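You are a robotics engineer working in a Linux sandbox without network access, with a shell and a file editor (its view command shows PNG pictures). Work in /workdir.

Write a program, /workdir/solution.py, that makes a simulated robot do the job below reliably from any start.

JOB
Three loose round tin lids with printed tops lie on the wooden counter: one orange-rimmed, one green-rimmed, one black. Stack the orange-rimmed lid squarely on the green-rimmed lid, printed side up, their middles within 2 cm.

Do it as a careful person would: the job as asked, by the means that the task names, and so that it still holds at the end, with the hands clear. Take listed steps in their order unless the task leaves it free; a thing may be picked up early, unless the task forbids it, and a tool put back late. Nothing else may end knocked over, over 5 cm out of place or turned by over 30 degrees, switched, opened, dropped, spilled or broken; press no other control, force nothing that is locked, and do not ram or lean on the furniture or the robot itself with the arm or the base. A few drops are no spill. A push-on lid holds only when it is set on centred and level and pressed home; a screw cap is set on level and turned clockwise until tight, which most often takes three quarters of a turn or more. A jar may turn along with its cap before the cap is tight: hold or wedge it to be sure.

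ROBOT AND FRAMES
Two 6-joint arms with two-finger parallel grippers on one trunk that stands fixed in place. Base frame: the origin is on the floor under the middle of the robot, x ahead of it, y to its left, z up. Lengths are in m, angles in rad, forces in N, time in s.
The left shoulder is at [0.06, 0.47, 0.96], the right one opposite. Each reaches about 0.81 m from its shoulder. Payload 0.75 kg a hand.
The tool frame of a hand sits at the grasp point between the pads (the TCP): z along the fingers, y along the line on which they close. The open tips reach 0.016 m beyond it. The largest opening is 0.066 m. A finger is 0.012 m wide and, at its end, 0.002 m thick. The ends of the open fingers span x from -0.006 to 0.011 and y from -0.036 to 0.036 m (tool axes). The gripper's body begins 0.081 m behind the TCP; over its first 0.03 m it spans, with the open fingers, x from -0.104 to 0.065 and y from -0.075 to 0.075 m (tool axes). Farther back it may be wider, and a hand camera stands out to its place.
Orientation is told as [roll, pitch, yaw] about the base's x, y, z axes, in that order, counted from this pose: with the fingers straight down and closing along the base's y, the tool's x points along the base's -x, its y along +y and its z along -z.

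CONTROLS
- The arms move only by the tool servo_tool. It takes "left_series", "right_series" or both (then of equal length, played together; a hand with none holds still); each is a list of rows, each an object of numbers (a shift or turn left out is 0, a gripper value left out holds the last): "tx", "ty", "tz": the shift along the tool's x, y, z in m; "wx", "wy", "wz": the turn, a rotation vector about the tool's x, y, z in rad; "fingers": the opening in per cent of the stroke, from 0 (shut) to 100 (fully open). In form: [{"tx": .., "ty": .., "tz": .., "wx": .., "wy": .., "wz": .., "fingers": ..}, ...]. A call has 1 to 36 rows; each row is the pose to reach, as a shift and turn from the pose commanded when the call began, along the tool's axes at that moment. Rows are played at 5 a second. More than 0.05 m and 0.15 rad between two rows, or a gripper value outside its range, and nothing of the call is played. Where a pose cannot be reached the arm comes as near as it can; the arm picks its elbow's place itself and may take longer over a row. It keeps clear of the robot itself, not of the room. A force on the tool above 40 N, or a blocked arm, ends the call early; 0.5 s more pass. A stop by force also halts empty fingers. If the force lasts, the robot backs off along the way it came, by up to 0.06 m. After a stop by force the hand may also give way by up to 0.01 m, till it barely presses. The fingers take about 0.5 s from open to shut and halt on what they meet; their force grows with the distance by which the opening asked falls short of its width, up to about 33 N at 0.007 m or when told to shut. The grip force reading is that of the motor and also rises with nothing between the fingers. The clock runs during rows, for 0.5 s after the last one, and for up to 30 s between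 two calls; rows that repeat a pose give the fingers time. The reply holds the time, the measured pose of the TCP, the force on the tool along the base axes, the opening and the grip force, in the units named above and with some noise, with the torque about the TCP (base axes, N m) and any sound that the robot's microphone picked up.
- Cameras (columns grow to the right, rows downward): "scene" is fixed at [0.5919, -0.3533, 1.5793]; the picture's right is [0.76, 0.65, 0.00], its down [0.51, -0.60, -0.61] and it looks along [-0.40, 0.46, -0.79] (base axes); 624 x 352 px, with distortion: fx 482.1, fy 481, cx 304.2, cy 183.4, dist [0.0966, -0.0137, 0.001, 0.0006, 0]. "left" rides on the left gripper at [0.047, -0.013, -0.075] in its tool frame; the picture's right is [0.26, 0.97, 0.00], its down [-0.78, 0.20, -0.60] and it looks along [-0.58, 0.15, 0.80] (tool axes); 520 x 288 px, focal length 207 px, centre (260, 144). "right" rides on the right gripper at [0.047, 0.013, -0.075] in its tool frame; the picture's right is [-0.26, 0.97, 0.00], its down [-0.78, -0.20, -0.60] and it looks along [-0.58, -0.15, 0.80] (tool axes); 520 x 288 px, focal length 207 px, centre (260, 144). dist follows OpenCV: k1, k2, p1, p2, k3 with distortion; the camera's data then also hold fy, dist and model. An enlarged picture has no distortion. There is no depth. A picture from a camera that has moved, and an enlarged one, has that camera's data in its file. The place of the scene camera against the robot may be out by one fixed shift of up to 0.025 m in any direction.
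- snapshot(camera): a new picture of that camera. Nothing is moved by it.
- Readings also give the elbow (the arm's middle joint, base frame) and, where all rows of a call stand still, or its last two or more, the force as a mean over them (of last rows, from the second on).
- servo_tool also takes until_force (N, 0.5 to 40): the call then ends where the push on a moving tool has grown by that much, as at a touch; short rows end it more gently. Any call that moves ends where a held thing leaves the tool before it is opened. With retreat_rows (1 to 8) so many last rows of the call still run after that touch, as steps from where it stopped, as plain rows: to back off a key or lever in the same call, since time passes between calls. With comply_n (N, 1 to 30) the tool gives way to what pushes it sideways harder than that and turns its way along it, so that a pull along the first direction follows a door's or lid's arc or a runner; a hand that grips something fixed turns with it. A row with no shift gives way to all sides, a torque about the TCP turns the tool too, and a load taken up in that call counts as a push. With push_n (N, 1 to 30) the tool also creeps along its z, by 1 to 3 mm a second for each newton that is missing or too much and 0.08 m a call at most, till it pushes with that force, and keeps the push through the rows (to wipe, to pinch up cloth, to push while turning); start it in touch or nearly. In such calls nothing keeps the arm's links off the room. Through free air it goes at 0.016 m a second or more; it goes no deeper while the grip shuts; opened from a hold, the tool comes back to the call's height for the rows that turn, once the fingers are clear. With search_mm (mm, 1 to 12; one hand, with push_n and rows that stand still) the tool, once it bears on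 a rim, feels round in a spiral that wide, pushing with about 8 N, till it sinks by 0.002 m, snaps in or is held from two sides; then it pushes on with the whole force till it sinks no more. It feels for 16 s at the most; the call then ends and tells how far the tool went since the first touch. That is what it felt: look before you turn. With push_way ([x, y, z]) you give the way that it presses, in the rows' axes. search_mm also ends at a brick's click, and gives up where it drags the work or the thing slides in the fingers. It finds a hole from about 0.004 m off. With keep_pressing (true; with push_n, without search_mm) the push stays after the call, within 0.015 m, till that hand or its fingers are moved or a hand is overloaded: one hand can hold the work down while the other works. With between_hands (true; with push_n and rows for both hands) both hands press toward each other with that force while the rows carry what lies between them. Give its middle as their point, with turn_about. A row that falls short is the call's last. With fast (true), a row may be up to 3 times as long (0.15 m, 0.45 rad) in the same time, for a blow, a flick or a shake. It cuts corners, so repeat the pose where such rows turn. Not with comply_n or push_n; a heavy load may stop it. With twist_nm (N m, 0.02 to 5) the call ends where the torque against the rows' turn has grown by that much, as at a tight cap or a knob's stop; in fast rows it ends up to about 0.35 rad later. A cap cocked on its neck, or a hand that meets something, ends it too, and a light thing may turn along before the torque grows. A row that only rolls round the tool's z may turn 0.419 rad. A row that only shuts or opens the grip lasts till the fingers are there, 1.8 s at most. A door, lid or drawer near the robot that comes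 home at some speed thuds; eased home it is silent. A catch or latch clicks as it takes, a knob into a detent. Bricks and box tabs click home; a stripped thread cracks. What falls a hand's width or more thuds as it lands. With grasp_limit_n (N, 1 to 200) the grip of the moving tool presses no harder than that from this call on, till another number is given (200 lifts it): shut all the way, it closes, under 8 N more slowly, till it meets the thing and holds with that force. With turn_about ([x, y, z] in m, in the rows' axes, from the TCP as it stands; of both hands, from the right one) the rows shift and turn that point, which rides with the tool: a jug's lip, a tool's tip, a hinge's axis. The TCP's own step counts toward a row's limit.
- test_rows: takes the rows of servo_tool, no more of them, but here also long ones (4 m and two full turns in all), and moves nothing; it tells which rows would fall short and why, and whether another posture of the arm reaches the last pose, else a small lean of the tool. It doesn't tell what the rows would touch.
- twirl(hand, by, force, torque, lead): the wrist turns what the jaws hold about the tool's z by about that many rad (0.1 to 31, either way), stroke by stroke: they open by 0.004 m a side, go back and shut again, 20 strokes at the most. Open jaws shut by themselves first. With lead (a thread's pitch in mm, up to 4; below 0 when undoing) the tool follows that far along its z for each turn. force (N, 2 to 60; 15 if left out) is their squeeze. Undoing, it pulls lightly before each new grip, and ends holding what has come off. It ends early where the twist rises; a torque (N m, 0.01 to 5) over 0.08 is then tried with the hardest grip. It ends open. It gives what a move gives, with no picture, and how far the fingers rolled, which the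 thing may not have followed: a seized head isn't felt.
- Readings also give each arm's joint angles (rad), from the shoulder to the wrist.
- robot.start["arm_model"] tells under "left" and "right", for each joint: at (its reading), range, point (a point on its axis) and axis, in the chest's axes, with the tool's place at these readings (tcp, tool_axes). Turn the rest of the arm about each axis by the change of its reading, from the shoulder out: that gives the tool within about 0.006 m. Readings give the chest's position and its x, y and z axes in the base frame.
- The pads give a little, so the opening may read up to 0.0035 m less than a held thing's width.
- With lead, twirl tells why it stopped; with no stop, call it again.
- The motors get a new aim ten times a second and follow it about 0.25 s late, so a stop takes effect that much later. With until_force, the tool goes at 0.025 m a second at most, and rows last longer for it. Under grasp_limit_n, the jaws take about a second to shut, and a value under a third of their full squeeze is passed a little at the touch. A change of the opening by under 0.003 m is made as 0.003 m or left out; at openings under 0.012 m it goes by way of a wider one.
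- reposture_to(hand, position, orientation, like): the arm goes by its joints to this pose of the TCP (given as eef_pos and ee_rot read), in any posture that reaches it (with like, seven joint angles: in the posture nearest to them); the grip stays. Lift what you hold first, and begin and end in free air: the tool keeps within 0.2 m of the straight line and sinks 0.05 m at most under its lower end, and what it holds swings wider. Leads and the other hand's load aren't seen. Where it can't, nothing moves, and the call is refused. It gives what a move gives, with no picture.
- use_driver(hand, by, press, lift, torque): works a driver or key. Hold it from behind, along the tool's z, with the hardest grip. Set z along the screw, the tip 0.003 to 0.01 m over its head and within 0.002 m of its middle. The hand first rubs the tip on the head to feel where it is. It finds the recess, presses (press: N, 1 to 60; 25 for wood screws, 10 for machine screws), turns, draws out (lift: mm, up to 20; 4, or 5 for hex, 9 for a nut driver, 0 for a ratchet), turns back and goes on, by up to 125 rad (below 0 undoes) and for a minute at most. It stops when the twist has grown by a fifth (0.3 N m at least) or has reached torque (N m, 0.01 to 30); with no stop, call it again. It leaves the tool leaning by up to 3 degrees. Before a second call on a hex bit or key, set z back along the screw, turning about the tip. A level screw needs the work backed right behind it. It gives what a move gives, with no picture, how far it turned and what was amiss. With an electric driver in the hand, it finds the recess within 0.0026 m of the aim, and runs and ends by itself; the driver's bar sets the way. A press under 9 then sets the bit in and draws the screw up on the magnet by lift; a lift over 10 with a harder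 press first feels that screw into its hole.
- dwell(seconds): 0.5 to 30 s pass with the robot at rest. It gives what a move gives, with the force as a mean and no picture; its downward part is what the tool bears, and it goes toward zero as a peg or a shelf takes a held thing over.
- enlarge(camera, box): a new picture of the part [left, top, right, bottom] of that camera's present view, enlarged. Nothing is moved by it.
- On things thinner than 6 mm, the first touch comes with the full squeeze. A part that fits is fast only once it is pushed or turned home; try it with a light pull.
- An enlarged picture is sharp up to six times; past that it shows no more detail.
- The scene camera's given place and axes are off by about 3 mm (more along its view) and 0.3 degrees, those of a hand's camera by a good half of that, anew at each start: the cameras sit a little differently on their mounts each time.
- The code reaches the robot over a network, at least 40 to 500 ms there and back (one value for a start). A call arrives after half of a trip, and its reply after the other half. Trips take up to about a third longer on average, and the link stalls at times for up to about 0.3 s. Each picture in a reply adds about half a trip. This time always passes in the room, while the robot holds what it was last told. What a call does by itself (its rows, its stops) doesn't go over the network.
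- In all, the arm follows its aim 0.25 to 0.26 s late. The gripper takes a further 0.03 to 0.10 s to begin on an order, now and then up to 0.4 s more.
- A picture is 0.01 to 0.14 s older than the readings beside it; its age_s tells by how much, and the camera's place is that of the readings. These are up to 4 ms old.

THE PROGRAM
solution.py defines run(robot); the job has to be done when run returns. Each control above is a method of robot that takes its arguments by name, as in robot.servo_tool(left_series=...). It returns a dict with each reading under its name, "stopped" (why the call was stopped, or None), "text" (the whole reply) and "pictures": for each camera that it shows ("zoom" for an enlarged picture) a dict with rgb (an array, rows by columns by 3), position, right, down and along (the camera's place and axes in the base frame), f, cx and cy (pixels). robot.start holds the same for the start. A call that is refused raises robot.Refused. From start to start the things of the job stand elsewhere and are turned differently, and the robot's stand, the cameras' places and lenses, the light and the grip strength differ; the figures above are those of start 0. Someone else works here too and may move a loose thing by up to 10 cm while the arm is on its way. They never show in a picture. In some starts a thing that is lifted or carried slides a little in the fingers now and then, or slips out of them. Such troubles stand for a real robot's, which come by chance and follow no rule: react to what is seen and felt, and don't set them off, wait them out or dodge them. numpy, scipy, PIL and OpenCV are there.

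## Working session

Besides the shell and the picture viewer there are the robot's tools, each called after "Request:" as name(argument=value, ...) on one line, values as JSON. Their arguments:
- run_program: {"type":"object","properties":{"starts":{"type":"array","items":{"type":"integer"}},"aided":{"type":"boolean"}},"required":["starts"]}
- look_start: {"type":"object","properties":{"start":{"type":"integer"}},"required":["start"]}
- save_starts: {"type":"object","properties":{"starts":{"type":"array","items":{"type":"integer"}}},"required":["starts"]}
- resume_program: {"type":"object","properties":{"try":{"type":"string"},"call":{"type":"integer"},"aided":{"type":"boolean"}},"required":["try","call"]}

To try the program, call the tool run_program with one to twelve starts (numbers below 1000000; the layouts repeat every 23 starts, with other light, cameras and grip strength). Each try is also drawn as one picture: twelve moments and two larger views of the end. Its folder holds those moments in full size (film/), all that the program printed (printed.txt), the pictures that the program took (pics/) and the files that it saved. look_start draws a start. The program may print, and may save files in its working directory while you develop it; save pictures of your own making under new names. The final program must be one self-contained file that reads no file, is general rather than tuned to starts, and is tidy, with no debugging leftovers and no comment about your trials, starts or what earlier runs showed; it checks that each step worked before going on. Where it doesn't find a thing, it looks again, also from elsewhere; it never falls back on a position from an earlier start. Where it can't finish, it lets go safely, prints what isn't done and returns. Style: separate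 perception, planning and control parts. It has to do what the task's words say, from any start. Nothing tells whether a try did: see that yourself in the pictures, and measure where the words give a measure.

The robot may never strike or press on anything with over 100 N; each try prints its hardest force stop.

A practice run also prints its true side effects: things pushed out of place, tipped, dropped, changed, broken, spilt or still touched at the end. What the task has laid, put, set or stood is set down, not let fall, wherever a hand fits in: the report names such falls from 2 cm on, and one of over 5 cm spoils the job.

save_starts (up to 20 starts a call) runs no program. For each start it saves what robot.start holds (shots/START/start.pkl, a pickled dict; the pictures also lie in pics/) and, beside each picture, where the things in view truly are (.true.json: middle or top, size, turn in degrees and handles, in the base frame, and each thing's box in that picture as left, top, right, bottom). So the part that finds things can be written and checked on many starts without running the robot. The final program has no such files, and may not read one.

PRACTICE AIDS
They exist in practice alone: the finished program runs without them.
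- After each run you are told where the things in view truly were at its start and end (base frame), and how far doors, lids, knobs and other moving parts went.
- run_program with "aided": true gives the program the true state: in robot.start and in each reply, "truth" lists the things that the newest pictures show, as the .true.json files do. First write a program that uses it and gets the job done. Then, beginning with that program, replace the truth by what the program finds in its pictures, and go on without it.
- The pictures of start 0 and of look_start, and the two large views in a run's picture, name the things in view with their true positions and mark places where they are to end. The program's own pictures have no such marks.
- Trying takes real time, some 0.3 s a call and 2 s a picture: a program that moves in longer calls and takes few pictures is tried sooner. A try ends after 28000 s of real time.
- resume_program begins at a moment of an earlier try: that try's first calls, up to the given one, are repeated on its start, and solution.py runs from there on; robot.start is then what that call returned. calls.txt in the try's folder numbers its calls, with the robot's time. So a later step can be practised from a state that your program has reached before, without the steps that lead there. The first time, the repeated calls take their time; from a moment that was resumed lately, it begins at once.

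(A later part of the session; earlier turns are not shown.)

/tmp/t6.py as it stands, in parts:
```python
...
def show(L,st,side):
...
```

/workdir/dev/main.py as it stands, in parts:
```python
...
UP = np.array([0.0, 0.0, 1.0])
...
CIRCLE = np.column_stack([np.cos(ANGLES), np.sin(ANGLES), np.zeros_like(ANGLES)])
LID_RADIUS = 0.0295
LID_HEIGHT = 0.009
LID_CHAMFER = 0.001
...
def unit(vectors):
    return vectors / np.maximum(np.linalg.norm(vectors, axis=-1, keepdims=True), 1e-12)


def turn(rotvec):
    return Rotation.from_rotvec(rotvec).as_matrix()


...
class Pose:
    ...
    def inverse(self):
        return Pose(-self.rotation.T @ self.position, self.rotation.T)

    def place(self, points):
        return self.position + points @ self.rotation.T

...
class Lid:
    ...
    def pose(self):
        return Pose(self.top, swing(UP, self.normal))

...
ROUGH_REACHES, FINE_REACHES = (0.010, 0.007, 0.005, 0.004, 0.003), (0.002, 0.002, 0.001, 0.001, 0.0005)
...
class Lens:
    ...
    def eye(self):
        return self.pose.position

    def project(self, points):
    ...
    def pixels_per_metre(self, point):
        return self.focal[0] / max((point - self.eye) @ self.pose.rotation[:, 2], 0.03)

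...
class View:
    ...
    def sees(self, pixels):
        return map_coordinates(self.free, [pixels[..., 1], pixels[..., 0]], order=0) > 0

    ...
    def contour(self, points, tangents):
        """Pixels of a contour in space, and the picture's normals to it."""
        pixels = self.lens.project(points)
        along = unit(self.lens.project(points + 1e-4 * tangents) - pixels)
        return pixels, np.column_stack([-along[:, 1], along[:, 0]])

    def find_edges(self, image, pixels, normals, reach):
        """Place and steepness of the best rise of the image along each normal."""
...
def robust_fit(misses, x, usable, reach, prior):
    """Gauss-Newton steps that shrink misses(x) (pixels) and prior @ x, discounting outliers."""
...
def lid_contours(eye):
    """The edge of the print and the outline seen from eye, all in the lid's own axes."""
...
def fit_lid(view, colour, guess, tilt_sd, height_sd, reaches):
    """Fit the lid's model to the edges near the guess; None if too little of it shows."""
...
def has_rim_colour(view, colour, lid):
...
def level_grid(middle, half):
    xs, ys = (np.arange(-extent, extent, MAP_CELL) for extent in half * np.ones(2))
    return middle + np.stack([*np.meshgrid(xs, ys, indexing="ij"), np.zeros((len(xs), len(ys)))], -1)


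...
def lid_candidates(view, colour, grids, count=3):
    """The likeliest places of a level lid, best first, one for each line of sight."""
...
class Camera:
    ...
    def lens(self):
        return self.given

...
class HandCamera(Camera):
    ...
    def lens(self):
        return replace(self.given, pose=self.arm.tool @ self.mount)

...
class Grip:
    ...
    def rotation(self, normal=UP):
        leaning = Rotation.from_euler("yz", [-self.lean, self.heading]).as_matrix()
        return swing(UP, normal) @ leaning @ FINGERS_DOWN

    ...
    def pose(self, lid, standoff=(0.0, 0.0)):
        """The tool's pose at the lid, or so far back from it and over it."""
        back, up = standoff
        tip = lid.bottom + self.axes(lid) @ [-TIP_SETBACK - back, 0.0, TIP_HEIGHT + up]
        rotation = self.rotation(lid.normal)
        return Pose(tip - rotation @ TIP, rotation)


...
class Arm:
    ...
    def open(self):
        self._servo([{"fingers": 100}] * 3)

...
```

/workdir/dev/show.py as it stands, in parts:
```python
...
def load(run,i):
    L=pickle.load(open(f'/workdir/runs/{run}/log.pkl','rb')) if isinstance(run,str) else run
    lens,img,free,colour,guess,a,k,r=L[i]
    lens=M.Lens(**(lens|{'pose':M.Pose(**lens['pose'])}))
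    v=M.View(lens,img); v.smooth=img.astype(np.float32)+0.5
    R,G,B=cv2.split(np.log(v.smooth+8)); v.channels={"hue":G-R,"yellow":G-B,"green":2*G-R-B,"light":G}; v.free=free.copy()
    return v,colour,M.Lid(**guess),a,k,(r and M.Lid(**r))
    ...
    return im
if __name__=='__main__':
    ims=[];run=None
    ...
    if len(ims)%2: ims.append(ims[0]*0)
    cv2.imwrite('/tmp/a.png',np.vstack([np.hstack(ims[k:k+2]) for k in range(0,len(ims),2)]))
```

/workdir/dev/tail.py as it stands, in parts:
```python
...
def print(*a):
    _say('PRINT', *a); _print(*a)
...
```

```bash
cd /workdir && cp dev/main.py dev/main_v3.py && cat > dev/idx.py <<'E'
import sys; sys.path.insert(0,'/workdir/dev')
import pickle, glob, os, numpy as np
os.makedirs('/tmp/bench',exist_ok=True)
rows=[]
for d in sorted(glob.glob('/workdir/runs/*')):
    f=d+'/log.pkl'
    if not os.path.exists(f): continue
    L=pickle.load(open(f,'rb'))
    try:
        s=[(e[3], e[7] and e[7]['support'], e[5], e[6]) for e in L]
    except Exception as ex:
        print(d,'fmt',ex); continue
    o=[x[1] for x in s if x[0]=='orange']; g=[x[1] for x in s if x[0]=='green']
    oo=[x for x in o if x]; gg=[x for x in g if x]
    print(os.path.basename(d), len(L), 'orange none',len(o)-len(oo),'min %.2f med %.2f'%(min(oo or [0]),np.median(oo or [0])),'| green none',len(g)-len(gg),'min %.2f med %.2f'%(min(gg or [0]),np.median(gg or [0])), list(L[0][0].keys()) if L else None if 0 else '', s[0][2:] if d.endswith('0') else '')
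E
python3 dev/idx.py | cut -c1-100
```

```text
/workdir/runs/003_start0 fmt tuple index out of range
/workdir/runs/004_start1 fmt tuple index out of range
/workdir/runs/004_start2 fmt tuple index out of range
/workdir/runs/004_start22 fmt tuple index out of range
/workdir/runs/004_start5 fmt tuple index out of range
/workdir/runs/004_start6 fmt tuple index out of range
/workdir/runs/004_start9 fmt tuple index out of range
005_start0 22 orange none 0 min 0.77 med 0.84 | green none 0 min 0.92 med 0.95 ['pose', 'focal', 'mi
006_start1 18 orange none 0 min 0.85 med 0.95 | green none 0 min 0.92 med 0.95 ['pose', 'focal', 'mi
006_start13 18 orange none 0 min 0.91 med 0.97 | green none 0 min 0.82 med 0.95 ['pose', 'focal', 'm
006_start2 43 orange none 3 min 0.90 med 0.95 | green none 19 min 0.81 med 0.90 ['pose', 'focal', 'm
006_start3 21 orange none 0 min 0.88 med 0.93 | green none 4 min 0.92 med 0.95 ['pose', 'focal', 'mi
006_start5 19 orange none 0 min 0.90 med 0.95 | green none 2 min 0.92 med 0.96 ['pose', 'focal', 'mi
006_start6 19 orange none 0 min 0.93 med 0.97 | green none 0 min 0.94 med 0.96 ['pose', 'focal', 'mi
006_start8 18 orange none 0 min 0.89 med 0.97 | green none 0 min 0.93 med 0.95 ['pose', 'focal', 'mi
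006_start9 16 orange none 0 min 0.86 med 0.91 | green none 0 min 0.84 med 0.93 ['pose', 'focal', 'mi
007_start3 123 orange none 0 min 0.83 med 0.95 | green none 3 min 0.92 med 0.93 ['pose', 'focal', 'm
007_start8 137 orange none 0 min 0.93 med 0.97 | green none 0 min 0.93 med 0.94 ['pose', 'focal', 'm
008_start100 15 orange none 0 min 0.85 med 0.97 | green none 0 min 0.93 med 0.94 ['pose', 'focal', '
008_start101 15 orange none 0 min 0.86 med 0.95 | green none 0 min 0.93 med 0.94 ['pose', 'focal', '
008_start102 21 orange none 0 min 0.87 med 0.93 | green none 3 min 0.90 med 0.93 ['pose', 'focal', '
008_start103 19 orange none 0 min 0.84 med 0.94 | green none 3 min 0.92 med 0.95 ['pose', 'focal', '
008_start104 21 orange none 0 min 0.88 med 0.95 | green none 3 min 0.90 med 0.93 ['pose', 'focal', '
008_start105 15 orange none 0 min 0.91 med 0.95 | green none 0 min 0.92 med 0.96 ['pose', 'focal', '
008_start106 34 orange none 0 min 0.83 med 0.89 | green none 5 min 0.78 med 0.83 ['pose', 'focal', '
008_start107 24 orange none 1 min 0.65 med 0.91 | green none 4 min 0.93 med 0.95 ['pose', 'focal', '
008_start108 19 orange none 0 min 0.75 med 0.91 | green none 3 min 0.93 med 0.95 ['pose', 'focal', '
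008_start109 21 orange none 0 min 0.90 med 0.94 | green none 3 min 0.91 med 0.95 ['pose', 'focal', '
008_start110 19 orange none 0 min 0.77 med 0.97 | green none 3 min 0.91 med 0.92 ['pose', 'focal', '
008_start111 19 orange none 0 min 0.74 med 0.81 | green none 0 min 0.89 med 0.95 ['pose', 'focal', '
009_start112 348 orange none 0 min 0.61 med 0.92 | green none 230 min 0.65 med 0.98 ['pose', 'focal'
009_start113 131 orange none 23 min 0.52 med 0.93 | green none 5 min 0.78 med 0.95 ['pose', 'focal',
009_start114 203 orange none 3 min 0.55 med 0.93 | green none 3 min 0.84 med 0.96 ['pose', 'focal', 
009_start115 204 orange none 4 min 0.63 med 0.93 | green none 12 min 0.67 med 0.96 ['pose', 'focal',
010_start112 228 orange none 0 min 0.67 med 0.94 | green none 11 min 0.92 med 0.98 ['pose', 'focal',
010_start116 234 orange none 1 min 0.53 med 0.91 | green none 4 min 0.89 med 0.98 ['pose', 'focal', 
010_start120 268 orange none 1 min 0.70 med 0.96 | green none 12 min 0.94 med 0.98 ['pose', 'focal',
010_start121 241 orange none 0 min 0.63 med 0.95 | green none 5 min 0.85 med 0.98 ['pose', 'focal', 
011_start200 16 orange none 0 min 0.78 med 0.91 | green none 0 min 0.94 med 0.96 ['pose', 'focal', '
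011_start201 16 orange none 0 min 0.91 med 0.95 | green none 0 min 0.96 med 0.98 ['pose', 'focal', '
011_start202 16 orange none 0 min 0.92 med 0.96 | green none 0 min 0.96 med 0.97 ['pose', 'focal', '
011_start203 16 orange none 0 min 0.72 med 0.90 | green none 0 min 0.84 med 0.95 ['pose', 'focal', '
011_start204 16 orange none 0 min 0.91 med 0.96 | green none 0 min 0.97 med 0.97 ['pose', 'focal', '
011_start205 16 orange none 0 min 0.92 med 0.95 | green none 0 min 0.85 med 0.96 ['pose', 'focal', '
011_start206 16 orange none 0 min 0.88 med 0.95 | green none 0 min 0.95 med 0.96 ['pose', 'focal', '
011_start207 16 orange none 0 min 0.86 med 0.95 | green none 0 min 0.95 med 0.97 ['pose', 'focal', '
011_start208 17 orange none 0 min 0.84 med 0.95 | green none 0 min 0.95 med 0.97 ['pose', 'focal', '
011_start209 16 orange none 0 min 0.86 med 0.93 | green none 0 min 0.94 med 0.96 ['pose', 'focal', '
011_start210 16 orange none 0 min 0.91 med 0.95 | green none 0 min 0.95 med 0.97 ['pose', 'focal', '
011_start211 23 orange none 0 min 0.65 med 0.96 | green none 0 min 0.95 med 0.97 ['pose', 'focal', '
012_start120 159 orange none 0 min 0.66 med 0.95 | green none 3 min 0.91 med 0.97 ['pose', 'focal', 
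012_start212 203 orange none 5 min 0.61 med 0.95 | green none 18 min 0.93 med 0.98 ['pose', 'focal',
012_start213 155 orange none 1 min 0.66 med 0.93 | green none 34 min 0.89 med 0.98 ['pose', 'focal',
013_start214 14 orange none 0 min 0.89 med 0.91 | green none 6 min 0.95 med 0.97 ['pose', 'focal', '
013_start215 14 orange none 0 min 0.92 med 0.95 | green none 6 min 0.98 med 0.99 ['pose', 'focal', '
013_start216 14 orange none 0 min 0.97 med 0.98 | green none 6 min 0.95 med 0.97 ['pose', 'focal', '
013_start217 14 orange none 0 min 0.71 med 0.78 | green none 6 min 0.94 med 0.98 ['pose', 'focal', '
013_start218 14 orange none 0 min 0.92 med 0.93 | green none 6 min 0.97 med 0.98 ['pose', 'focal', '
013_start219 14 orange none 0 min 0.88 med 0.92 | green none 6 min 0.94 med 0.97 ['pose', 'focal', '
013_start220 14 orange none 0 min 0.89 med 0.92 | green none 6 min 0.97 med 0.98 ['pose', 'focal', '
013_start221 14 orange none 0 min 0.90 med 0.93 | green none 5 min 0.89 med 0.98 ['pose', 'focal', '
014_start216 745 orange none 707 min 0.52 med 0.59 | green none 5 min 0.94 med 0.96 ['pose', 'focal'
014_start219 100 orange none 0 min 0.86 med 0.94 | green none 4 min 0.93 med 0.97 ['pose', 'focal', 
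014_start222 98 orange none 0 min 0.82 med 0.95 | green none 4 min 0.79 med 0.97 ['pose', 'focal', '
014_start223 105 orange none 0 min 0.76 med 0.93 | green none 4 min 0.93 med 0.96 ['pose', 'focal', 
015_start216 119 orange none 104 min 0.96 med 0.97 | green none 0 min 0.94 med 0.96 ['pose', 'focal'
015_start224 194 orange none 0 min 0.54 med 0.95 | green none 10 min 0.88 med 0.98 ['pose', 'focal',
015_start225 215 orange none 74 min 0.55 med 0.89 | green none 27 min 0.67 med 0.97 ['pose', 'focal'
015_start226 204 orange none 5 min 0.59 med 0.90 | green none 14 min 0.80 med 0.97 ['pose', 'focal',
```

```bash
cd /workdir && cat > dev/bench_make.py <<'E'
import pickle, glob, os, numpy as np
rs=np.random.RandomState(0); out={'hard':[], 'easy':[], 'none':[], 'neg':[], 'green':[], 'gnone':[]}
for d in sorted(glob.glob('/workdir/runs/*')):
    n=os.path.basename(d); f=d+'/log.pkl'
    if not os.path.exists(f) or n<'008': continue
    L=pickle.load(open(f,'rb'))
    for i,e in enumerate(L):
        r=e[7]
        if e[3]=='orange':
            if n.endswith('216') and n>'014' and (not r or r['support']<0.7): k='neg' if rs.rand()<0.25 or r else None
            elif not r: k='none'
            elif r['support']<0.8: k='hard'
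            else: k='easy' if rs.rand()<0.1 else None
        else:
            if not r: k='gnone' if rs.rand()<0.4 else None
            else: k='green' if r['support']<0.88 or rs.rand()<0.1 else None
        if k: out[k].append((n,i,e))
for k,v in out.items(): print(k,len(v)); pickle.dump(v,open(f'/tmp/bench/{k}.pkl','wb'))
E
python3 dev/bench_make.py; cat > dev/polar.py <<'E'
import sys; sys.path.insert(0,'/workdir/dev')
import pickle, numpy as np, cv2, show, main as M
def polar(v,lid):
    a=np.linspace(0,2*np.pi,360); r=np.linspace(0.020,0.036,80)
    P=np.stack([np.outer(r,np.cos(a)),np.outer(r,np.sin(a)),np.zeros((80,360))],-1)
    px=v.lens.project(lid.pose.place(P)).astype(np.float32)
    im=cv2.remap(v.smooth,px,None,cv2.INTER_LINEAR); lg=np.log(im+8); d=np.gradient(cv2.GaussianBlur(lg,(0,0),1),axis=0)
    hue=d[...,1]-d[...,0]; yel=d[...,1]-d[...,2]; L=d[...,1]
    g=lambda x,s: np.repeat(np.clip(128+x/s*127,0,255)[...,None],3,-1)
    return np.hstack([im[...,::-1],g(hue,0.02),g(yel,0.06),g(L,0.04)]).astype(np.uint8)
H=pickle.load(open('/tmp/bench/hard.pkl','rb'))
rs=np.random.RandomState(int(sys.argv[1])); ims=[]
for j in sorted(rs.choice(len(H),14,replace=False)):
    n,i,e=H[j]; v,c,g,a,k,r=show.load([e],0); im=polar(v,r).copy(); cv2.putText(im,f'{n} {i} {r.support:.2f}',(2,12),0,0.4,(0,0,0),1); ims+= [im,np.zeros((3,im.shape[1],3),np.uint8)]
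cv2.imwrite('/tmp/a.png',np.vstack(ims))
E
python3 dev/polar.py 0
```

```text
hard 177
easy 222
none 118
neg 209
green 122
gnone 195
```

View /tmp/a.png

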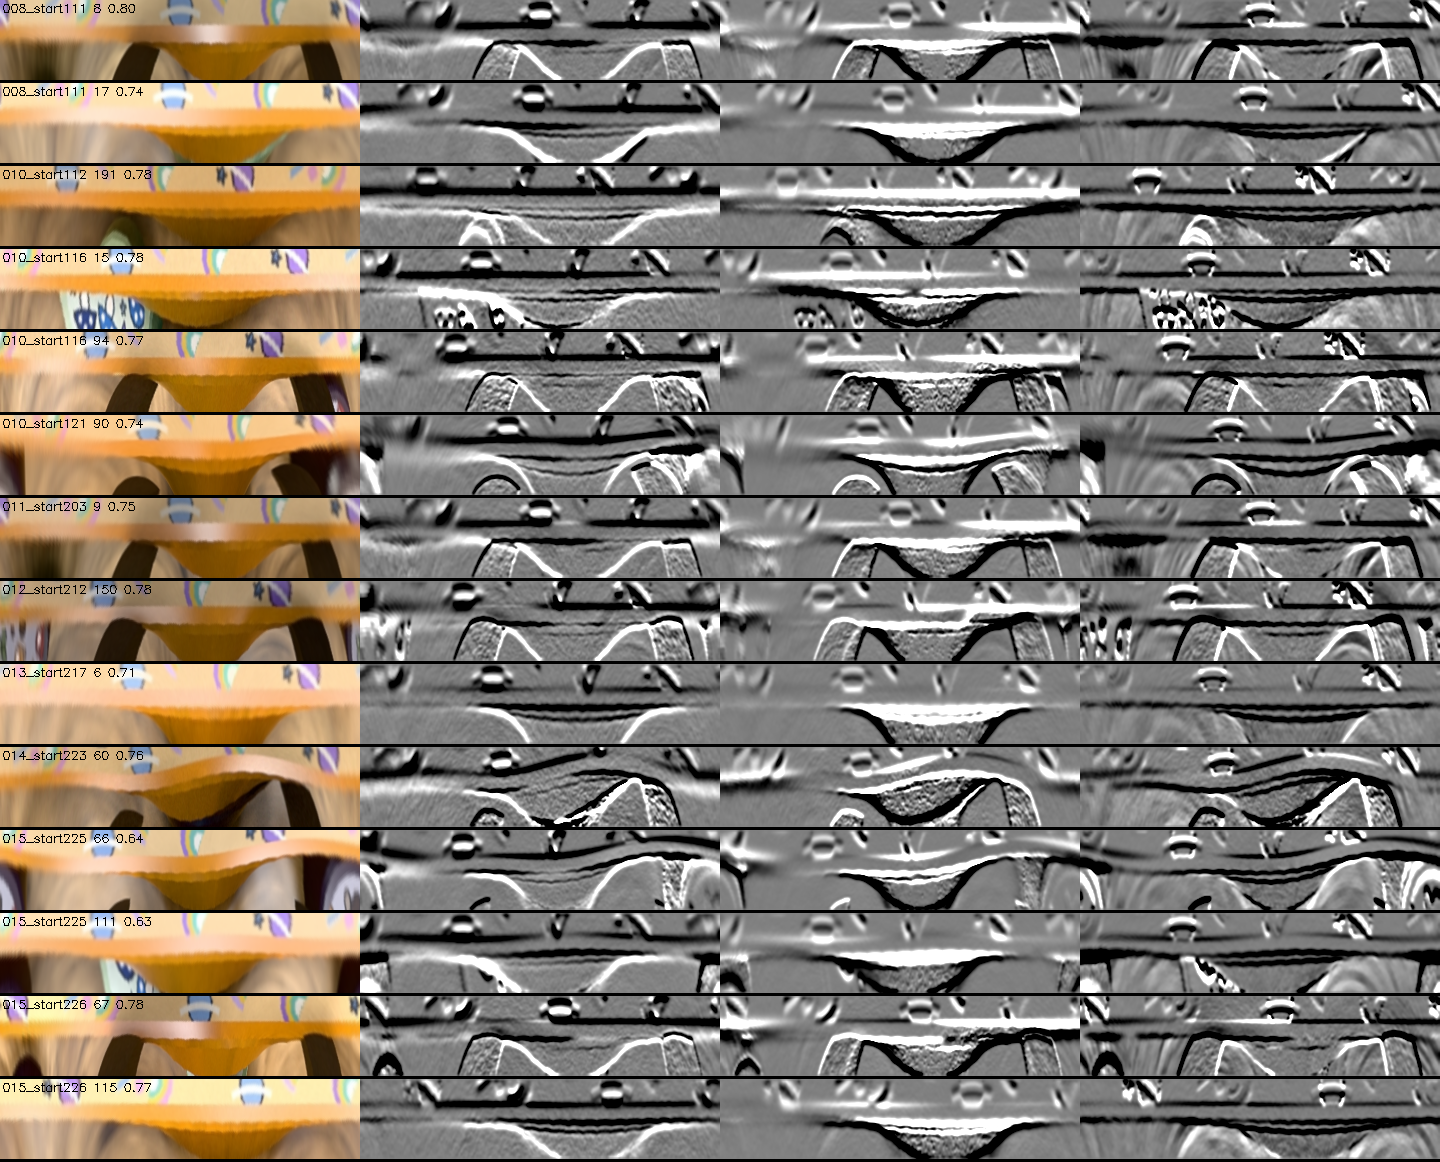

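```bash
cd /workdir && cat > dev/exp.py <<'E'
import sys; sys.path.insert(0,'/workdir/dev')
import pickle, numpy as np, cv2, show, time, main as M
from main import *
import main_v3 as OLD
TOP_R = LID_RADIUS - LID_CHAMFER
EDGES3 = {"orange": (("hue", -1), ("hue", 1), ("light", -1)), "green": (("green", 1), ("hue", -1), ("light", -1))}
def view_of(e):
    v,c,g,a,k,r=show.load([e],0); v.channels["light"]=v.channels["light"]*0.5
    return v,c,g,a,k,r
def contours(eye):
    return np.vstack([lid_contours(eye), CIRCLE*TOP_R])
def fit3(view, colour, guess, tilt_sd, height_sd, reaches, detail=False):
    lens, start = view.lens, guess.pose
    tangents = np.tile(np.cross(UP, CIRCLE), (3, 1))
    halves = np.split(np.arange(len(tangents)), 3)
    prior = np.diag([0, 0, 1 / height_sd, 1 / tilt_sd, 1 / tilt_sd])
    def pose_of(x): return start @ Pose(x[:3], turn([x[3], x[4], 0]))
    def misses(x): return ((lens.project(pose_of(x).place(model)) - found) * normals).sum(1)
    x = np.zeros(5)
    for metres in reaches:
        pose = pose_of(x)
        scale = lens.pixels_per_metre(pose.position)
        reach = max(2.0, metres * scale)
        model = contours(pose.inverse().place(lens.eye))
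        pixels, normals = view.contour(pose.place(model), tangents @ pose.rotation.T)
        found, steepness = pixels.copy(), np.zeros(len(model))
        for half, (channel, sign) in zip(halves, EDGES3[colour]):
            found[half], steepness[half] = view.find_edges(sign * view.channels[channel], pixels[half], normals[half], reach)
        visible = view.sees(pixels + 2 * normals) & view.sees(pixels - 2 * normals)
        usable = visible & (steepness > 0.008) & view.sees(found)
        if usable.sum() < 16: return None
        x = robust_fit(misses, x, usable, reach, prior)
        if np.abs(x[3:]).max() > 1.0 or np.linalg.norm(x[:3]) > 0.1: return None
    if colour == "orange": visible &= model[:, 2] > -LID_HEIGHT / 2
    confirmed = visible & usable & (np.abs(misses(x)) < max(0.8, 0.0004 * scale))
    pose = pose_of(x)
    if detail: return [(misses(x)[h]/scale*1000, usable[h], model[h]) for h in halves]
    return Lid(pose.position, pose.rotation[:, 2], confirmed.sum() / max(visible.sum(), 28))
def polar(v,lid):
    a=np.linspace(0,2*np.pi,360); r=np.linspace(0.020,0.036,80)
    P=np.stack([np.outer(r,np.cos(a)),np.outer(r,np.sin(a)),np.zeros((80,360))],-1)
    px=v.lens.project(lid.pose.place(P)).astype(np.float32)
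    im=cv2.remap(v.smooth,px,None,cv2.INTER_LINEAR); lg=np.log(im+8); d=np.gradient(cv2.GaussianBlur(lg,(0,0),1),axis=0)
    hue=d[...,1]-d[...,0]; yel=d[...,1]-d[...,2]; L=d[...,1]
    g=lambda x,s: np.repeat(np.clip(128+x/s*127,0,255)[...,None],3,-1)
    return np.hstack([im[...,::-1],g(hue,0.02),g(yel,0.06),g(L,0.04)]).astype(np.uint8)
def B(k): return pickle.load(open(f'/tmp/bench/{k}.pkl','rb'))
E
cat > /tmp/t1.py <<'E'
import sys; sys.path.insert(0,'/workdir/dev')
from exp import *
N=B('none'); ims=[]
print([(n,i) for n,i,e in N])
rs=np.random.RandomState(0)
for n,i,e in N:
    if n=='015_start225' and i in (80,97,86,91):
        v,c,g,a,k,r=view_of(e); best=None
        for t in range(40):
            s=Lid(g.top+rs.randn(3)*0.006, unit(g.normal+rs.randn(3)*0.08))
            l=fit3(v,c,s,0.1,0.02,ROUGH_REACHES[t%4:]+FINE_REACHES)
            if l and (not best or l.support>best.support): best=l
        print(n,i,best, has_rim_colour(v,c,best), OLD.fit_lid(v,c,best,0.1,0.02,FINE_REACHES), fit3(v,c,g,0.1,0.02,ROUGH_REACHES+FINE_REACHES))
        ims+=[cv2.resize(polar(v,best),None,fx=1,fy=2)]
cv2.imwrite('/tmp/a.png',np.vstack(ims))
E
python3 /tmp/t1.py
```

```text
[('008_start107', 6), ('009_start113', 95), ('009_start113', 96), ('009_start113', 97), ('009_start113', 98), ('009_start113', 100), ('009_start113', 101), ('009_start113', 103), ('009_start113', 104), ('009_start113', 105), ('009_start113', 106), ('009_start113', 107), ('009_start113', 112), ('009_start113', 113), ('009_start113', 114), ('009_start113', 115), ('009_start113', 121), ('009_start113', 122), ('009_start113', 123), ('009_start113', 124), ('009_start113', 127), ('009_start113', 128), ('009_start113', 129), ('009_start113', 130), ('009_start114', 152), ('009_start114', 153), ('009_start114',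 154), ('009_start115', 116), ('009_start115', 117), ('009_start115', 118), ('009_start115', 119), ('010_start116', 67), ('010_start120', 159), ('012_start212', 49), ('012_start212', 50), ('012_start212', 140), ('012_start212', 141), ('012_start212', 142), ('012_start213', 22), ('015_start225', 42), ('015_start225', 69), ('015_start225', 70), ('015_start225', 71), ('015_start225', 72), ('015_start225', 74), ('015_start225', 75), ('015_start225', 76), ('015_start225', 77), ('015_start225', 80), ('015_start225', 81), ('015_start225', 82), ('015_start225', 83), ('015_start225', 86), ('015_start225', 87), ('015_start225', 88), ('015_start225', 89), ('015_start225', 91), ('015_start225', 92), ('015_start225', 93), ('015_start225', 94), ('015_start225', 97), ('015_start225', 98), ('015_start225', 99), ('015_start225', 100), ('015_start225', 101), ('015_start225', 102), ('015_start225', 103), ('015_start225', 104), ('015_start225', 105), ('015_start225', 106), ('015_start225', 107), ('015_start225', 113), ('015_start225', 114), ('015_start225', 115), ('015_start225', 116), ('015_start225', 123), ('015_start225', 124), ('015_start225', 125), ('015_start225', 126), ('015_start225', 135), ('015_start225', 136), ('015_start225', 137), ('015_start225', 138), ('015_start225', 148), ('015_start225', 149), ('015_start225', 150), ('015_start225', 151), ('015_start225', 152), ('015_start225', 154), ('015_start225', 155), ('015_start225', 156), ('015_start225', 157), ('015_start225', 158), ('015_start225', 166), ('015_start225', 167), ('015_start225', 168), ('015_start225', 169), ('015_start225', 171), ('015_start225', 172), ('015_start225', 173), ('015_start225', 174), ('015_start225', 176), ('015_start225', 177), ('015_start225', 178), ('015_start225', 179), ('015_start225', 183), ('015_start225',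 184), ('015_start225', 185), ('015_start225', 186), ('015_start225', 190), ('015_start225', 191), ('015_start225', 192), ('015_start225', 193), ('015_start226', 40), ('015_start226', 46), ('015_start226', 47), ('015_start226', 48), ('015_start226', 49)]
015_start225 80 Lid(top=array([ 0.46990809, -0.15282942,  0.91582937]), normal=array([ 0.1236489 , -0.18331711,  0.97524653]), support=np.float64(0.7926829268292683)) True Lid(top=array([ 0.46994493, -0.15285078,  0.91596483]), normal=array([ 0.12346547, -0.17353559,  0.97705766]), support=np.float64(0.7)) Lid(top=array([ 0.46992839, -0.15281343,  0.91580877]), normal=array([ 0.12360867, -0.18261969,  0.97538246]), support=np.float64(0.7886178861788617))
015_start225 86 Lid(top=array([ 0.44383632, -0.1260874 ,  0.91460648]), normal=array([ 0.0667298 , -0.08872917,  0.99381803]), support=np.float64(0.22357723577235772)) False Lid(top=array([ 0.43806947, -0.13093678,  0.9211287 ]), normal=array([ 0.12212612, -0.05829326,  0.99080125]), support=np.float64(0.16)) Lid(top=array([ 0.44367779, -0.13983733,  0.94698217]), normal=array([-0.02368366, -0.26153091,  0.96490449]), support=np.float64(0.145748987854251))
015_start225 91 Lid(top=array([ 0.45689412, -0.11585849,  0.89736191]), normal=array([-0.01469261, -0.07644379,  0.99696563]), support=np.float64(0.23170731707317074)) False Lid(top=array([ 0.45221243, -0.11918541,  0.90596411]), normal=array([ 0.11714427, -0.107235  ,  0.9873084 ]), support=np.float64(0.1342281879194631)) Lid(top=array([ 0.46112355, -0.1271415 ,  0.92111599]), normal=array([ 0.09870341, -0.22121187,  0.97021799]), support=np.float64(0.11788617886178862))
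015_start225 97 Lid(top=array([ 0.47005681, -0.15278996,  0.91573914]), normal=array([ 0.12455287, -0.18110248,  0.97554522]), support=np.float64(0.8252032520325203)) True Lid(top=array([ 0.47016704, -0.15269925,  0.91566689]), normal=array([ 0.12677982, -0.17804083,  0.97582188]), support=np.float64(0.7666666666666667)) Lid(top=array([ 0.47008651, -0.1527665 ,  0.91570723]), normal=array([ 0.12411508, -0.18075485,  0.97566548]), support=np.float64(0.8130081300813008))
```

View /tmp/a.png

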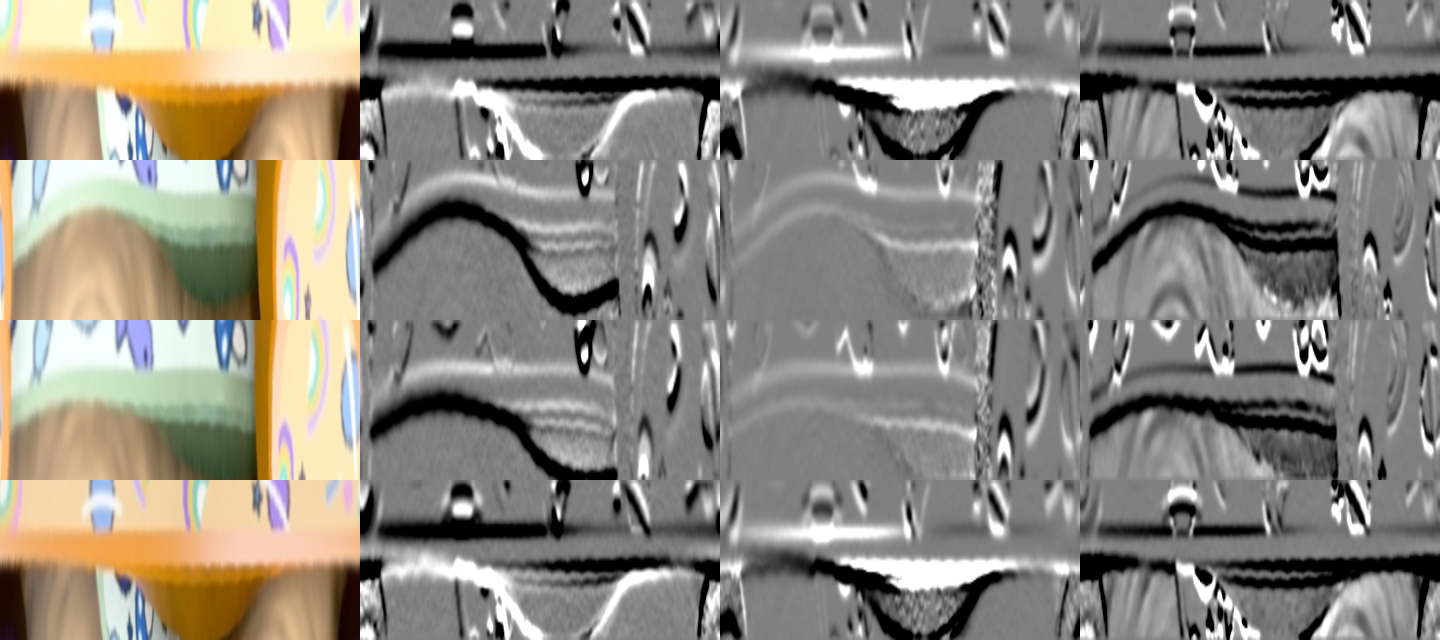

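```bash
cd /workdir && cat > dev/ref.py <<'E'
import os; os.environ['OMP_NUM_THREADS']='1'; os.environ['OPENBLAS_NUM_THREADS']='1'
import sys; sys.path.insert(0,'/workdir/dev')
from exp import *
from multiprocessing import Pool
cv2.setNumThreads(1)
def args(a,k):
    d=dict(zip(('tilt_sd','height_sd'),a))|k; return d['tilt_sd'],d['height_sd']
def ref(item):
    n,i,e=item; v,c,g,a,k,r=view_of(e); ts,hs=args(a,k); rs=np.random.RandomState(i)
    sight=g.top-v.lens.eye
    shares=np.linspace(-1,1,7)*min(0.12,3*hs/abs(sight[2]))
    seeds=[g]+([r] if r else [])+[replace(l,normal=g.normal) for l in lid_candidates(v,c,[level_grid(g.top+s*sight,0.07) for s in shares])]
    best=None
    def tr(s,re):
        nonlocal best
        l=fit3(v,c,s,ts,hs,re)
        if l and (not best or l.support>best.support) and has_rim_colour(v,c,l): best=l
    for s in seeds: tr(s,FINE_REACHES); tr(s,ROUGH_REACHES+FINE_REACHES)
    for t in range(14):
        if best and best.support>0.9: break
        b=best or g
        tr(Lid(b.top+rs.randn(3)*0.004*[1,1,min(1,hs/0.01)], unit(g.normal+rs.randn(3)*min(ts,0.06))),ROUGH_REACHES[2+t%3:]+FINE_REACHES)
    return best and best.__dict__
if __name__=='__main__':
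    for k in sys.argv[1:]:
        t=time.time()
        with Pool(2) as p: R=p.map(ref,B(k),chunksize=4)
        pickle.dump(R,open(f'/tmp/bench/{k}_ref.pkl','wb')); print(k,time.time()-t, np.histogram([r['support'] if r else 0 for r in R],np.arange(0,1.01,0.1))[0],flush=True)
E
timeout 570 python3 dev/ref.py hard none easy green
```

```text
hard 48.731428146362305 [  0   0   1   0   3   0   6  40 121   6]
none 29.80733633041382 [44  0  2 17 13 10  4  4 24  0]
easy 42.466463565826416 [  0   0   0   0   0   0   1   3  77 141]
green 25.89507269859314 [ 0  0  0  0  1  2 36 10 18 55]
```

```bash
cd /workdir && python3 dev/ref.py neg gnone; cat > dev/cmp.py <<'E'
import os; os.environ['OMP_NUM_THREADS']='1'; os.environ['OPENBLAS_NUM_THREADS']='1'
import sys; sys.path.insert(0,'/workdir/dev')
from exp import *
from ref import args
for k in ('hard','easy','green'):
    S=B(k); R=B(k+'_ref'); rows=[]
    for (n,i,e),r in zip(S,R):
        o=e[7]
        d=np.linalg.norm(o['top']-r['top'])*1000 if r else 99
        rows.append((d,n,i,o['support'],r and r['support']))
    D=np.array([r[0] for r in rows]); print(k,'pcts',np.percentile(D,[50,75,90,97]).round(2),'>2mm',(D>2).sum())
    for r in sorted(rows,reverse=True)[:45]:
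        if r[0]>2: print('   %.1f %s %d old %.2f new %s'%(r[0],r[1],r[2],r[3],r[4] and round(r[4],2)))
E
python3 dev/cmp.py
```

```text
neg 51.78864622116089 [191   0   6  11   1   0   0   0   0   0]
gnone 46.747204542160034 [58  5 16 41 41 23  7  2  1  1]
hard pcts [0.5  1.   4.79 6.6 ] >2mm 27
   65.5 010_start121 138 old 0.65 new 0.78
   33.2 012_start213 63 old 0.67 new 0.25
   10.7 009_start112 52 old 0.69 new 0.93
   6.8 015_start225 65 old 0.66 new 0.85
   6.8 009_start113 102 old 0.52 new 0.44
   6.7 015_start225 66 old 0.64 new 0.86
   6.3 015_start225 58 old 0.55 new 0.8
   6.1 015_start225 57 old 0.61 new 0.81
   6.1 015_start224 176 old 0.76 new 0.88
   6.1 015_start225 67 old 0.64 new 0.86
   6.0 015_start224 175 old 0.75 new 0.84
   5.9 009_start114 65 old 0.73 new 0.88
   5.6 009_start114 67 old 0.69 new 0.88
   5.5 009_start114 66 old 0.69 new 0.88
   5.4 010_start120 197 old 0.74 new 0.98
   5.3 009_start115 175 old 0.74 new 0.9
   5.2 009_start115 176 old 0.76 new 0.86
   5.0 009_start114 64 old 0.75 new 0.84
   4.7 009_start113 110 old 0.53 new 0.41
   4.5 014_start223 61 old 0.77 new 0.88
   4.5 009_start112 156 old 0.68 new 0.65
   4.4 014_start223 62 old 0.79 new 0.89
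   4.3 009_start113 116 old 0.59 new 0.71
   4.2 015_start224 66 old 0.54 new 0.83
   4.1 014_start223 60 old 0.76 new 0.89
   2.8 010_start121 89 old 0.76 new 0.89
   2.1 010_start121 90 old 0.74 new 0.87
easy pcts [0.11 0.2  0.44 1.04] >2mm 4
   32.5 009_start112 194 old 0.91 new 0.76
   30.3 009_start112 90 old 0.93 new 0.74
   4.1 008_start109 0 old 0.96 new 0.88
   2.7 014_start219 54 old 1.00 new 0.86
green pcts [0.22 0.42 1.71 5.25] >2mm 11
   11.9 015_start224 41 old 0.93 new 0.92
   10.2 009_start112 67 old 0.68 new 0.69
   5.8 009_start112 50 old 0.66 new 0.86
   5.3 009_start112 118 old 0.77 new 0.64
   5.2 009_start112 124 old 0.66 new 0.57
   5.2 009_start112 108 old 0.71 new 0.81
   4.2 009_start112 154 old 0.65 new 0.77
   3.9 015_start225 206 old 0.79 new 0.42
   3.4 015_start225 133 old 1.00 new 1.0
   2.9 009_start112 171 old 0.66 new 0.65
   2.1 015_start225 90 old 0.69 new 0.7
```

```bash
cd /workdir && cat > dev/two.py <<'E'
import sys; sys.path.insert(0,'/workdir/dev')
from exp import *
def panel(v,lids,txt):
    im=v.smooth[:,:,::-1].copy(); im[v.free==0]=im[v.free==0]*0.7+[40,0,0]
    im=cv2.resize(im.astype(np.uint8),(520,288)); z=np.array([520,288])/v.lens.size
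    for lid,col in zip(lids,[(0,0,255),(0,255,0),(255,0,0)]):
        if not lid: continue
        p=lid.pose; px=v.lens.project(p.place(lid_contours(p.inverse().place(v.lens.eye))))
        for q in px: cv2.circle(im,tuple(((q+0.5)*z).astype(int)),1,col,-1)
    cv2.putText(im,txt,(3,282),0,0.45,(0,255,255),1); return im
def grid(ims,w=3):
    while len(ims)%w: ims.append(ims[0]*0)
    cv2.imwrite('/tmp/a.png',np.vstack([np.hstack(ims[k:k+w]) for k in range(0,len(ims),w)]))
if __name__=='__main__':
    want=[tuple(a.split(':')) for a in sys.argv[1:]]; ims=[]
    for k in ('hard','easy','green','none','neg','gnone'):
        for (n,i,e),r in zip(B(k),B(k+'_ref')):
            if (n.replace('start',''),str(i)) in want:
                v,c,g,a,kk,o=view_of(e); r=r and Lid(**r)
                ims.append(panel(v,[o,r],f'{n} {i} {c} old {o and round(o.support,2)} new {r and round(r.support,2)}'))
    grid(ims)
E
python3 dev/two.py 010_121:138 012_213:63 009_112:52 009_113:102 009_113:110 009_113:116 009_112:156 009_112:194 009_112:90 015_224:41 015_225:206 009_112:118
```

```text
(no output)
```

View /tmp/a.png

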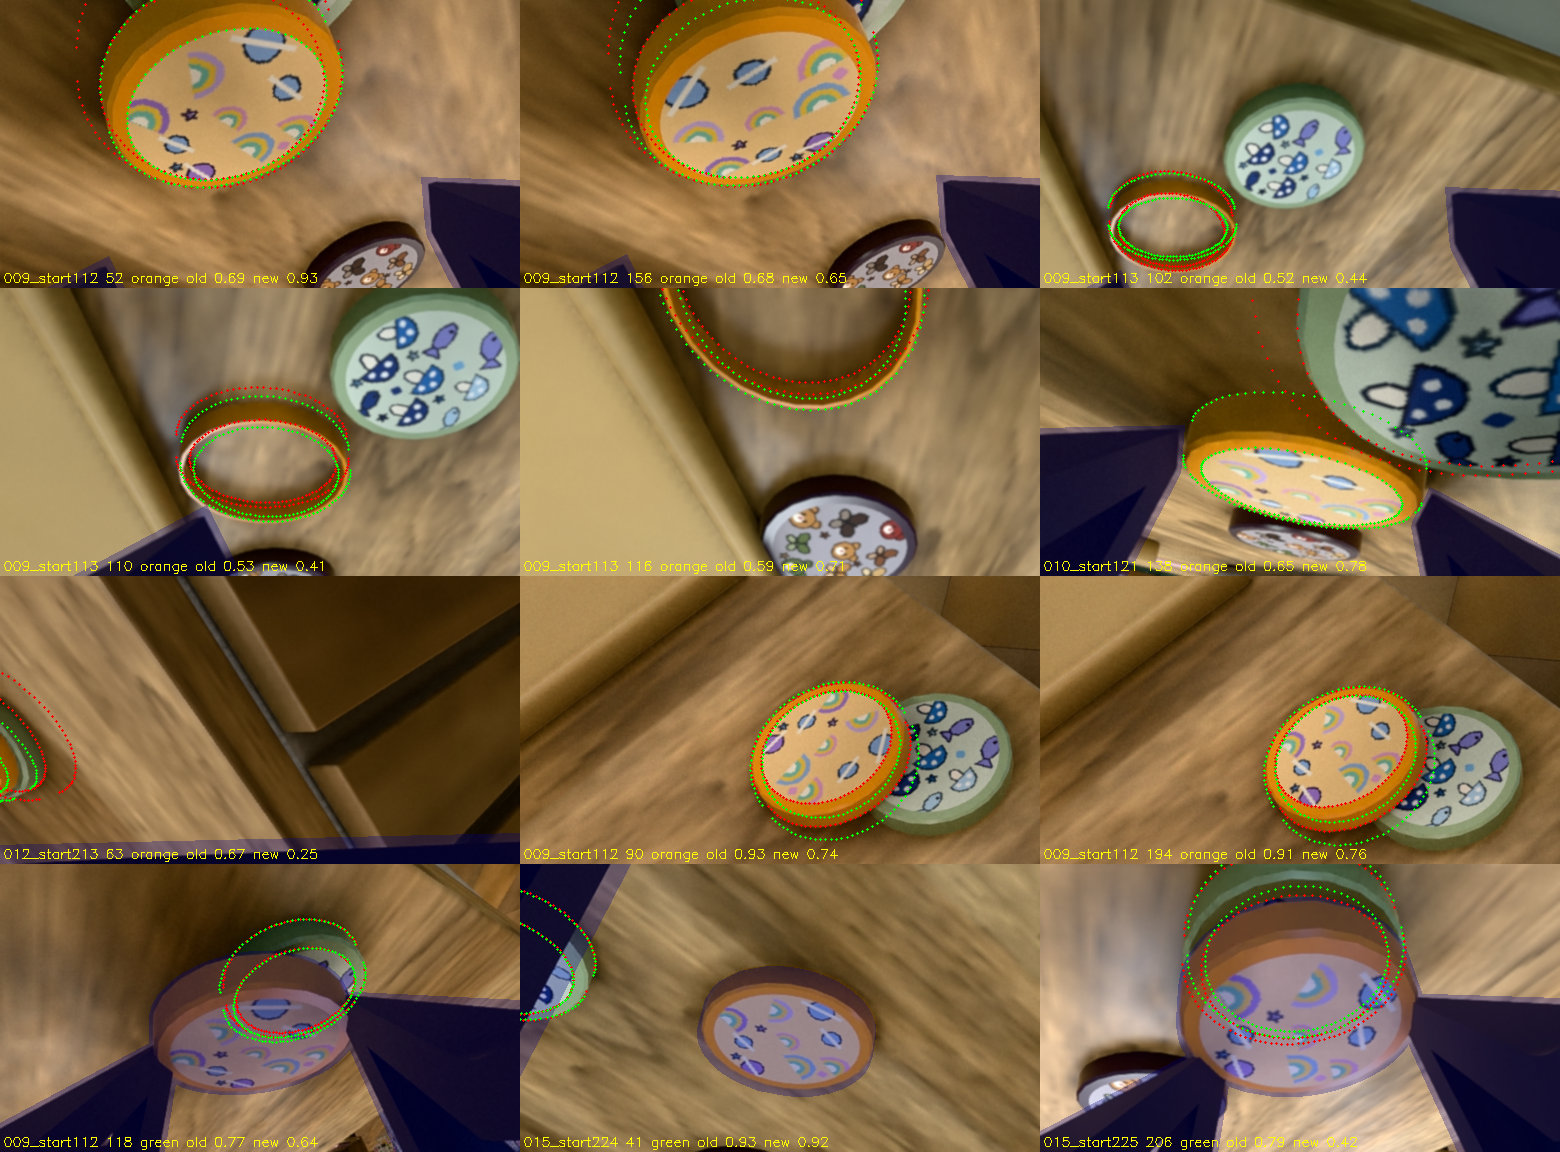

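```bash
cd /workdir && cat > /tmp/t2.py <<'E'
import sys; sys.path.insert(0,'/workdir/dev')
from exp import *
from ref import args
import collections
st=collections.defaultdict(list)
for n,i,e in B('easy'):
    v,c,g,a,k,r=view_of(e); ts,hs=args(a,k)
    if r.support<0.88: continue
    pose=r.pose; eye=pose.inverse().place(v.lens.eye); dist=np.linalg.norm(eye); sc=v.lens.pixels_per_metre(r.top)
    px,nn=v.contour(pose.place(CIRCLE*TOP_R),np.cross(UP,CIRCLE)@pose.rotation.T)
    f,s=v.find_edges(-v.channels['light'],px,nn,max(2,0.0015*sc))
    vis=v.sees(px+2*nn)&v.sees(px-2*nn); m=((f-px)*nn).sum(1)/sc*1000
    side=CIRCLE@unit(eye*[1,1,0])
    kind='scene' if dist>0.6 else 'far' if dist>0.25 else 'mid' if dist>0.15 else 'close'
    for nm,sel in (('near',side>0.5),('side',abs(side)<=0.5),('back',side<-0.5)):
        st[kind,nm]+=list(zip(m[sel&vis],s[sel&vis]))
    if (n,i) in (('009_start112',90),('009_start112',194)): print(n,i,ts,hs,fit3(v,c,r,ts,hs,FINE_REACHES),r, has_rim_colour(v,c,r))
for k in sorted(st):
    a=np.array(st[k]); ok=a[:,1]>0.008; print(k,len(a),'steep ok %.2f'%ok.mean(),'miss pct',np.percentile(a[ok,0],[10,25,50,75,90]).round(2),'steep',np.percentile(a[:,1],[10,50,90]).round(3))
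E
python3 /tmp/t2.py
```

```text
009_start112 90 0.1 0.02 Lid(top=array([ 0.47870637, -0.07026177,  0.93412746]), normal=array([ 0.15691295, -0.15563696,  0.97527199]), support=np.float64(0.6735537190082644)) Lid(top=array([ 0.47646215, -0.07357757,  0.92909624]), normal=array([ 0.13764706, -0.14695359,  0.97951923]), support=np.float64(0.9315068493150684)) True
009_start112 194 0.1 0.02 Lid(top=array([ 0.47421692, -0.06941269,  0.93439762]), normal=array([ 0.13662381, -0.17717719,  0.97464977]), support=np.float64(0.6983471074380165)) Lid(top=array([ 0.47208559, -0.07255789,  0.92965654]), normal=array([ 0.11952746, -0.16920027,  0.97830693]), support=np.float64(0.910958904109589)) True
('close', 'back') 3935 steep ok 0.99 miss pct [-1.46 -0.97 -0.18 -0.12 -0.07] steep [0.029 0.054 0.093]
('close', 'near') 3846 steep ok 0.99 miss pct [-0.03  0.03  0.1   0.19  0.28] steep [0.027 0.05  0.083]
('close', 'side') 2857 steep ok 0.95 miss pct [-0.23 -0.14 -0.03  0.16  0.78] steep [0.013 0.046 0.097]
('far', 'back') 274 steep ok 1.00 miss pct [-0.48 -0.36 -0.28 -0.21 -0.16] steep [0.024 0.057 0.089]
('far', 'near') 295 steep ok 1.00 miss pct [0.06 0.13 0.29 1.59 1.65] steep [0.057 0.074 0.113]
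('far', 'side') 288 steep ok 0.98 miss pct [-0.22 -0.12  0.02  0.46  1.23] steep [0.03  0.058 0.098]
('mid', 'back') 1724 steep ok 1.00 miss pct [-0.38 -0.31 -0.23 -0.15 -0.08] steep [0.023 0.057 0.099]
('mid', 'near') 1703 steep ok 1.00 miss pct [-0.05  0.02  0.14  1.58  1.7 ] steep [0.041 0.063 0.105]
('mid', 'side') 1712 steep ok 0.99 miss pct [-0.16 -0.07  0.11  0.68  1.2 ] steep [0.029 0.054 0.103]
('scene', 'back') 320 steep ok 0.99 miss pct [-0.25 -0.19 -0.1  -0.01  0.09] steep [0.032 0.073 0.135]
('scene', 'near') 320 steep ok 1.00 miss pct [1.29 1.4  1.49 1.56 1.61] steep [0.061 0.097 0.126]
('scene', 'side') 320 steep ok 0.99 miss pct [-0.06  0.22  0.71  1.07  1.26] steep [0.04  0.076 0.137]
```

```bash
cd /workdir && python3 - <<'E'
import re
s=open('dev/exp.py').read()
s=s.replace('''def contours(eye):
    return np.vstack([lid_contours(eye), CIRCLE*TOP_R])''','''def contours(eye):
    section = np.array([[LID_RADIUS - LID_CHAMFER, 0], [LID_RADIUS, -LID_CHAMFER]])
    across_view = np.column_stack([np.full(len(CIRCLE), eye[2]), LID_RADIUS - CIRCLE @ eye])
    radius, level = section[(across_view @ section.T).argmax(1)].T
    return np.vstack([lid_contours(eye), CIRCLE * radius[:, None] + np.outer(level, UP)])''')
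open('dev/exp.py','w').write(s)
s=open('/tmp/t2.py').read().replace("pose.place(CIRCLE*TOP_R)","pose.place(contours(eye)[192:])")
open('/tmp/t2.py','w').write(s)
E
python3 /tmp/t2.py
```

```text
009_start112 90 0.1 0.02 Lid(top=array([ 0.47638431, -0.0736707 ,  0.92877644]), normal=array([ 0.13624655, -0.14921315,  0.97937343]), support=np.float64(0.9090909090909091)) Lid(top=array([ 0.47646215, -0.07357757,  0.92909624]), normal=array([ 0.13764706, -0.14695359,  0.97951923]), support=np.float64(0.9315068493150684)) True
009_start112 194 0.1 0.02 Lid(top=array([ 0.47170438, -0.07313723,  0.92856528]), normal=array([ 0.11820106, -0.1699908 ,  0.97833105]), support=np.float64(0.921161825726141)) Lid(top=array([ 0.47208559, -0.07255789,  0.92965654]), normal=array([ 0.11952746, -0.16920027,  0.97830693]), support=np.float64(0.910958904109589)) True
('close', 'back') 3935 steep ok 0.99 miss pct [-1.46 -0.97 -0.19 -0.12 -0.07] steep [0.029 0.054 0.093]
('close', 'near') 3872 steep ok 0.99 miss pct [-1.67 -0.03  0.1   0.19  0.29] steep [0.026 0.057 0.101]
('close', 'side') 2824 steep ok 0.95 miss pct [-1.34 -0.94 -0.25 -0.09  0.12] steep [0.015 0.048 0.098]
('far', 'back') 274 steep ok 1.00 miss pct [-0.48 -0.37 -0.28 -0.21 -0.16] steep [0.024 0.057 0.089]
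('far', 'near') 297 steep ok 1.00 miss pct [0.01 0.08 0.14 0.21 0.27] steep [0.078 0.099 0.119]
('far', 'side') 288 steep ok 0.98 miss pct [-1.01 -0.52 -0.27 -0.05  0.06] steep [0.031 0.062 0.1  ]
('mid', 'back') 1724 steep ok 0.99 miss pct [-0.4  -0.33 -0.26 -0.18 -0.12] steep [0.023 0.057 0.1  ]
('mid', 'near') 1703 steep ok 1.00 miss pct [-0.05  0.01  0.07  0.15  0.22] steep [0.061 0.084 0.114]
('mid', 'side') 1709 steep ok 0.99 miss pct [-0.89 -0.42 -0.22 -0.07  0.09] steep [0.03  0.057 0.106]
('scene', 'back') 320 steep ok 1.00 miss pct [-0.46 -0.37 -0.27 -0.21 -0.14] steep [0.03  0.071 0.134]
('scene', 'near') 320 steep ok 1.00 miss pct [-0.06  0.    0.06  0.13  0.21] steep [0.065 0.098 0.131]
('scene', 'side') 320 steep ok 1.00 miss pct [-0.54 -0.34 -0.16 -0.04  0.1 ] steep [0.041 0.081 0.14 ]
```

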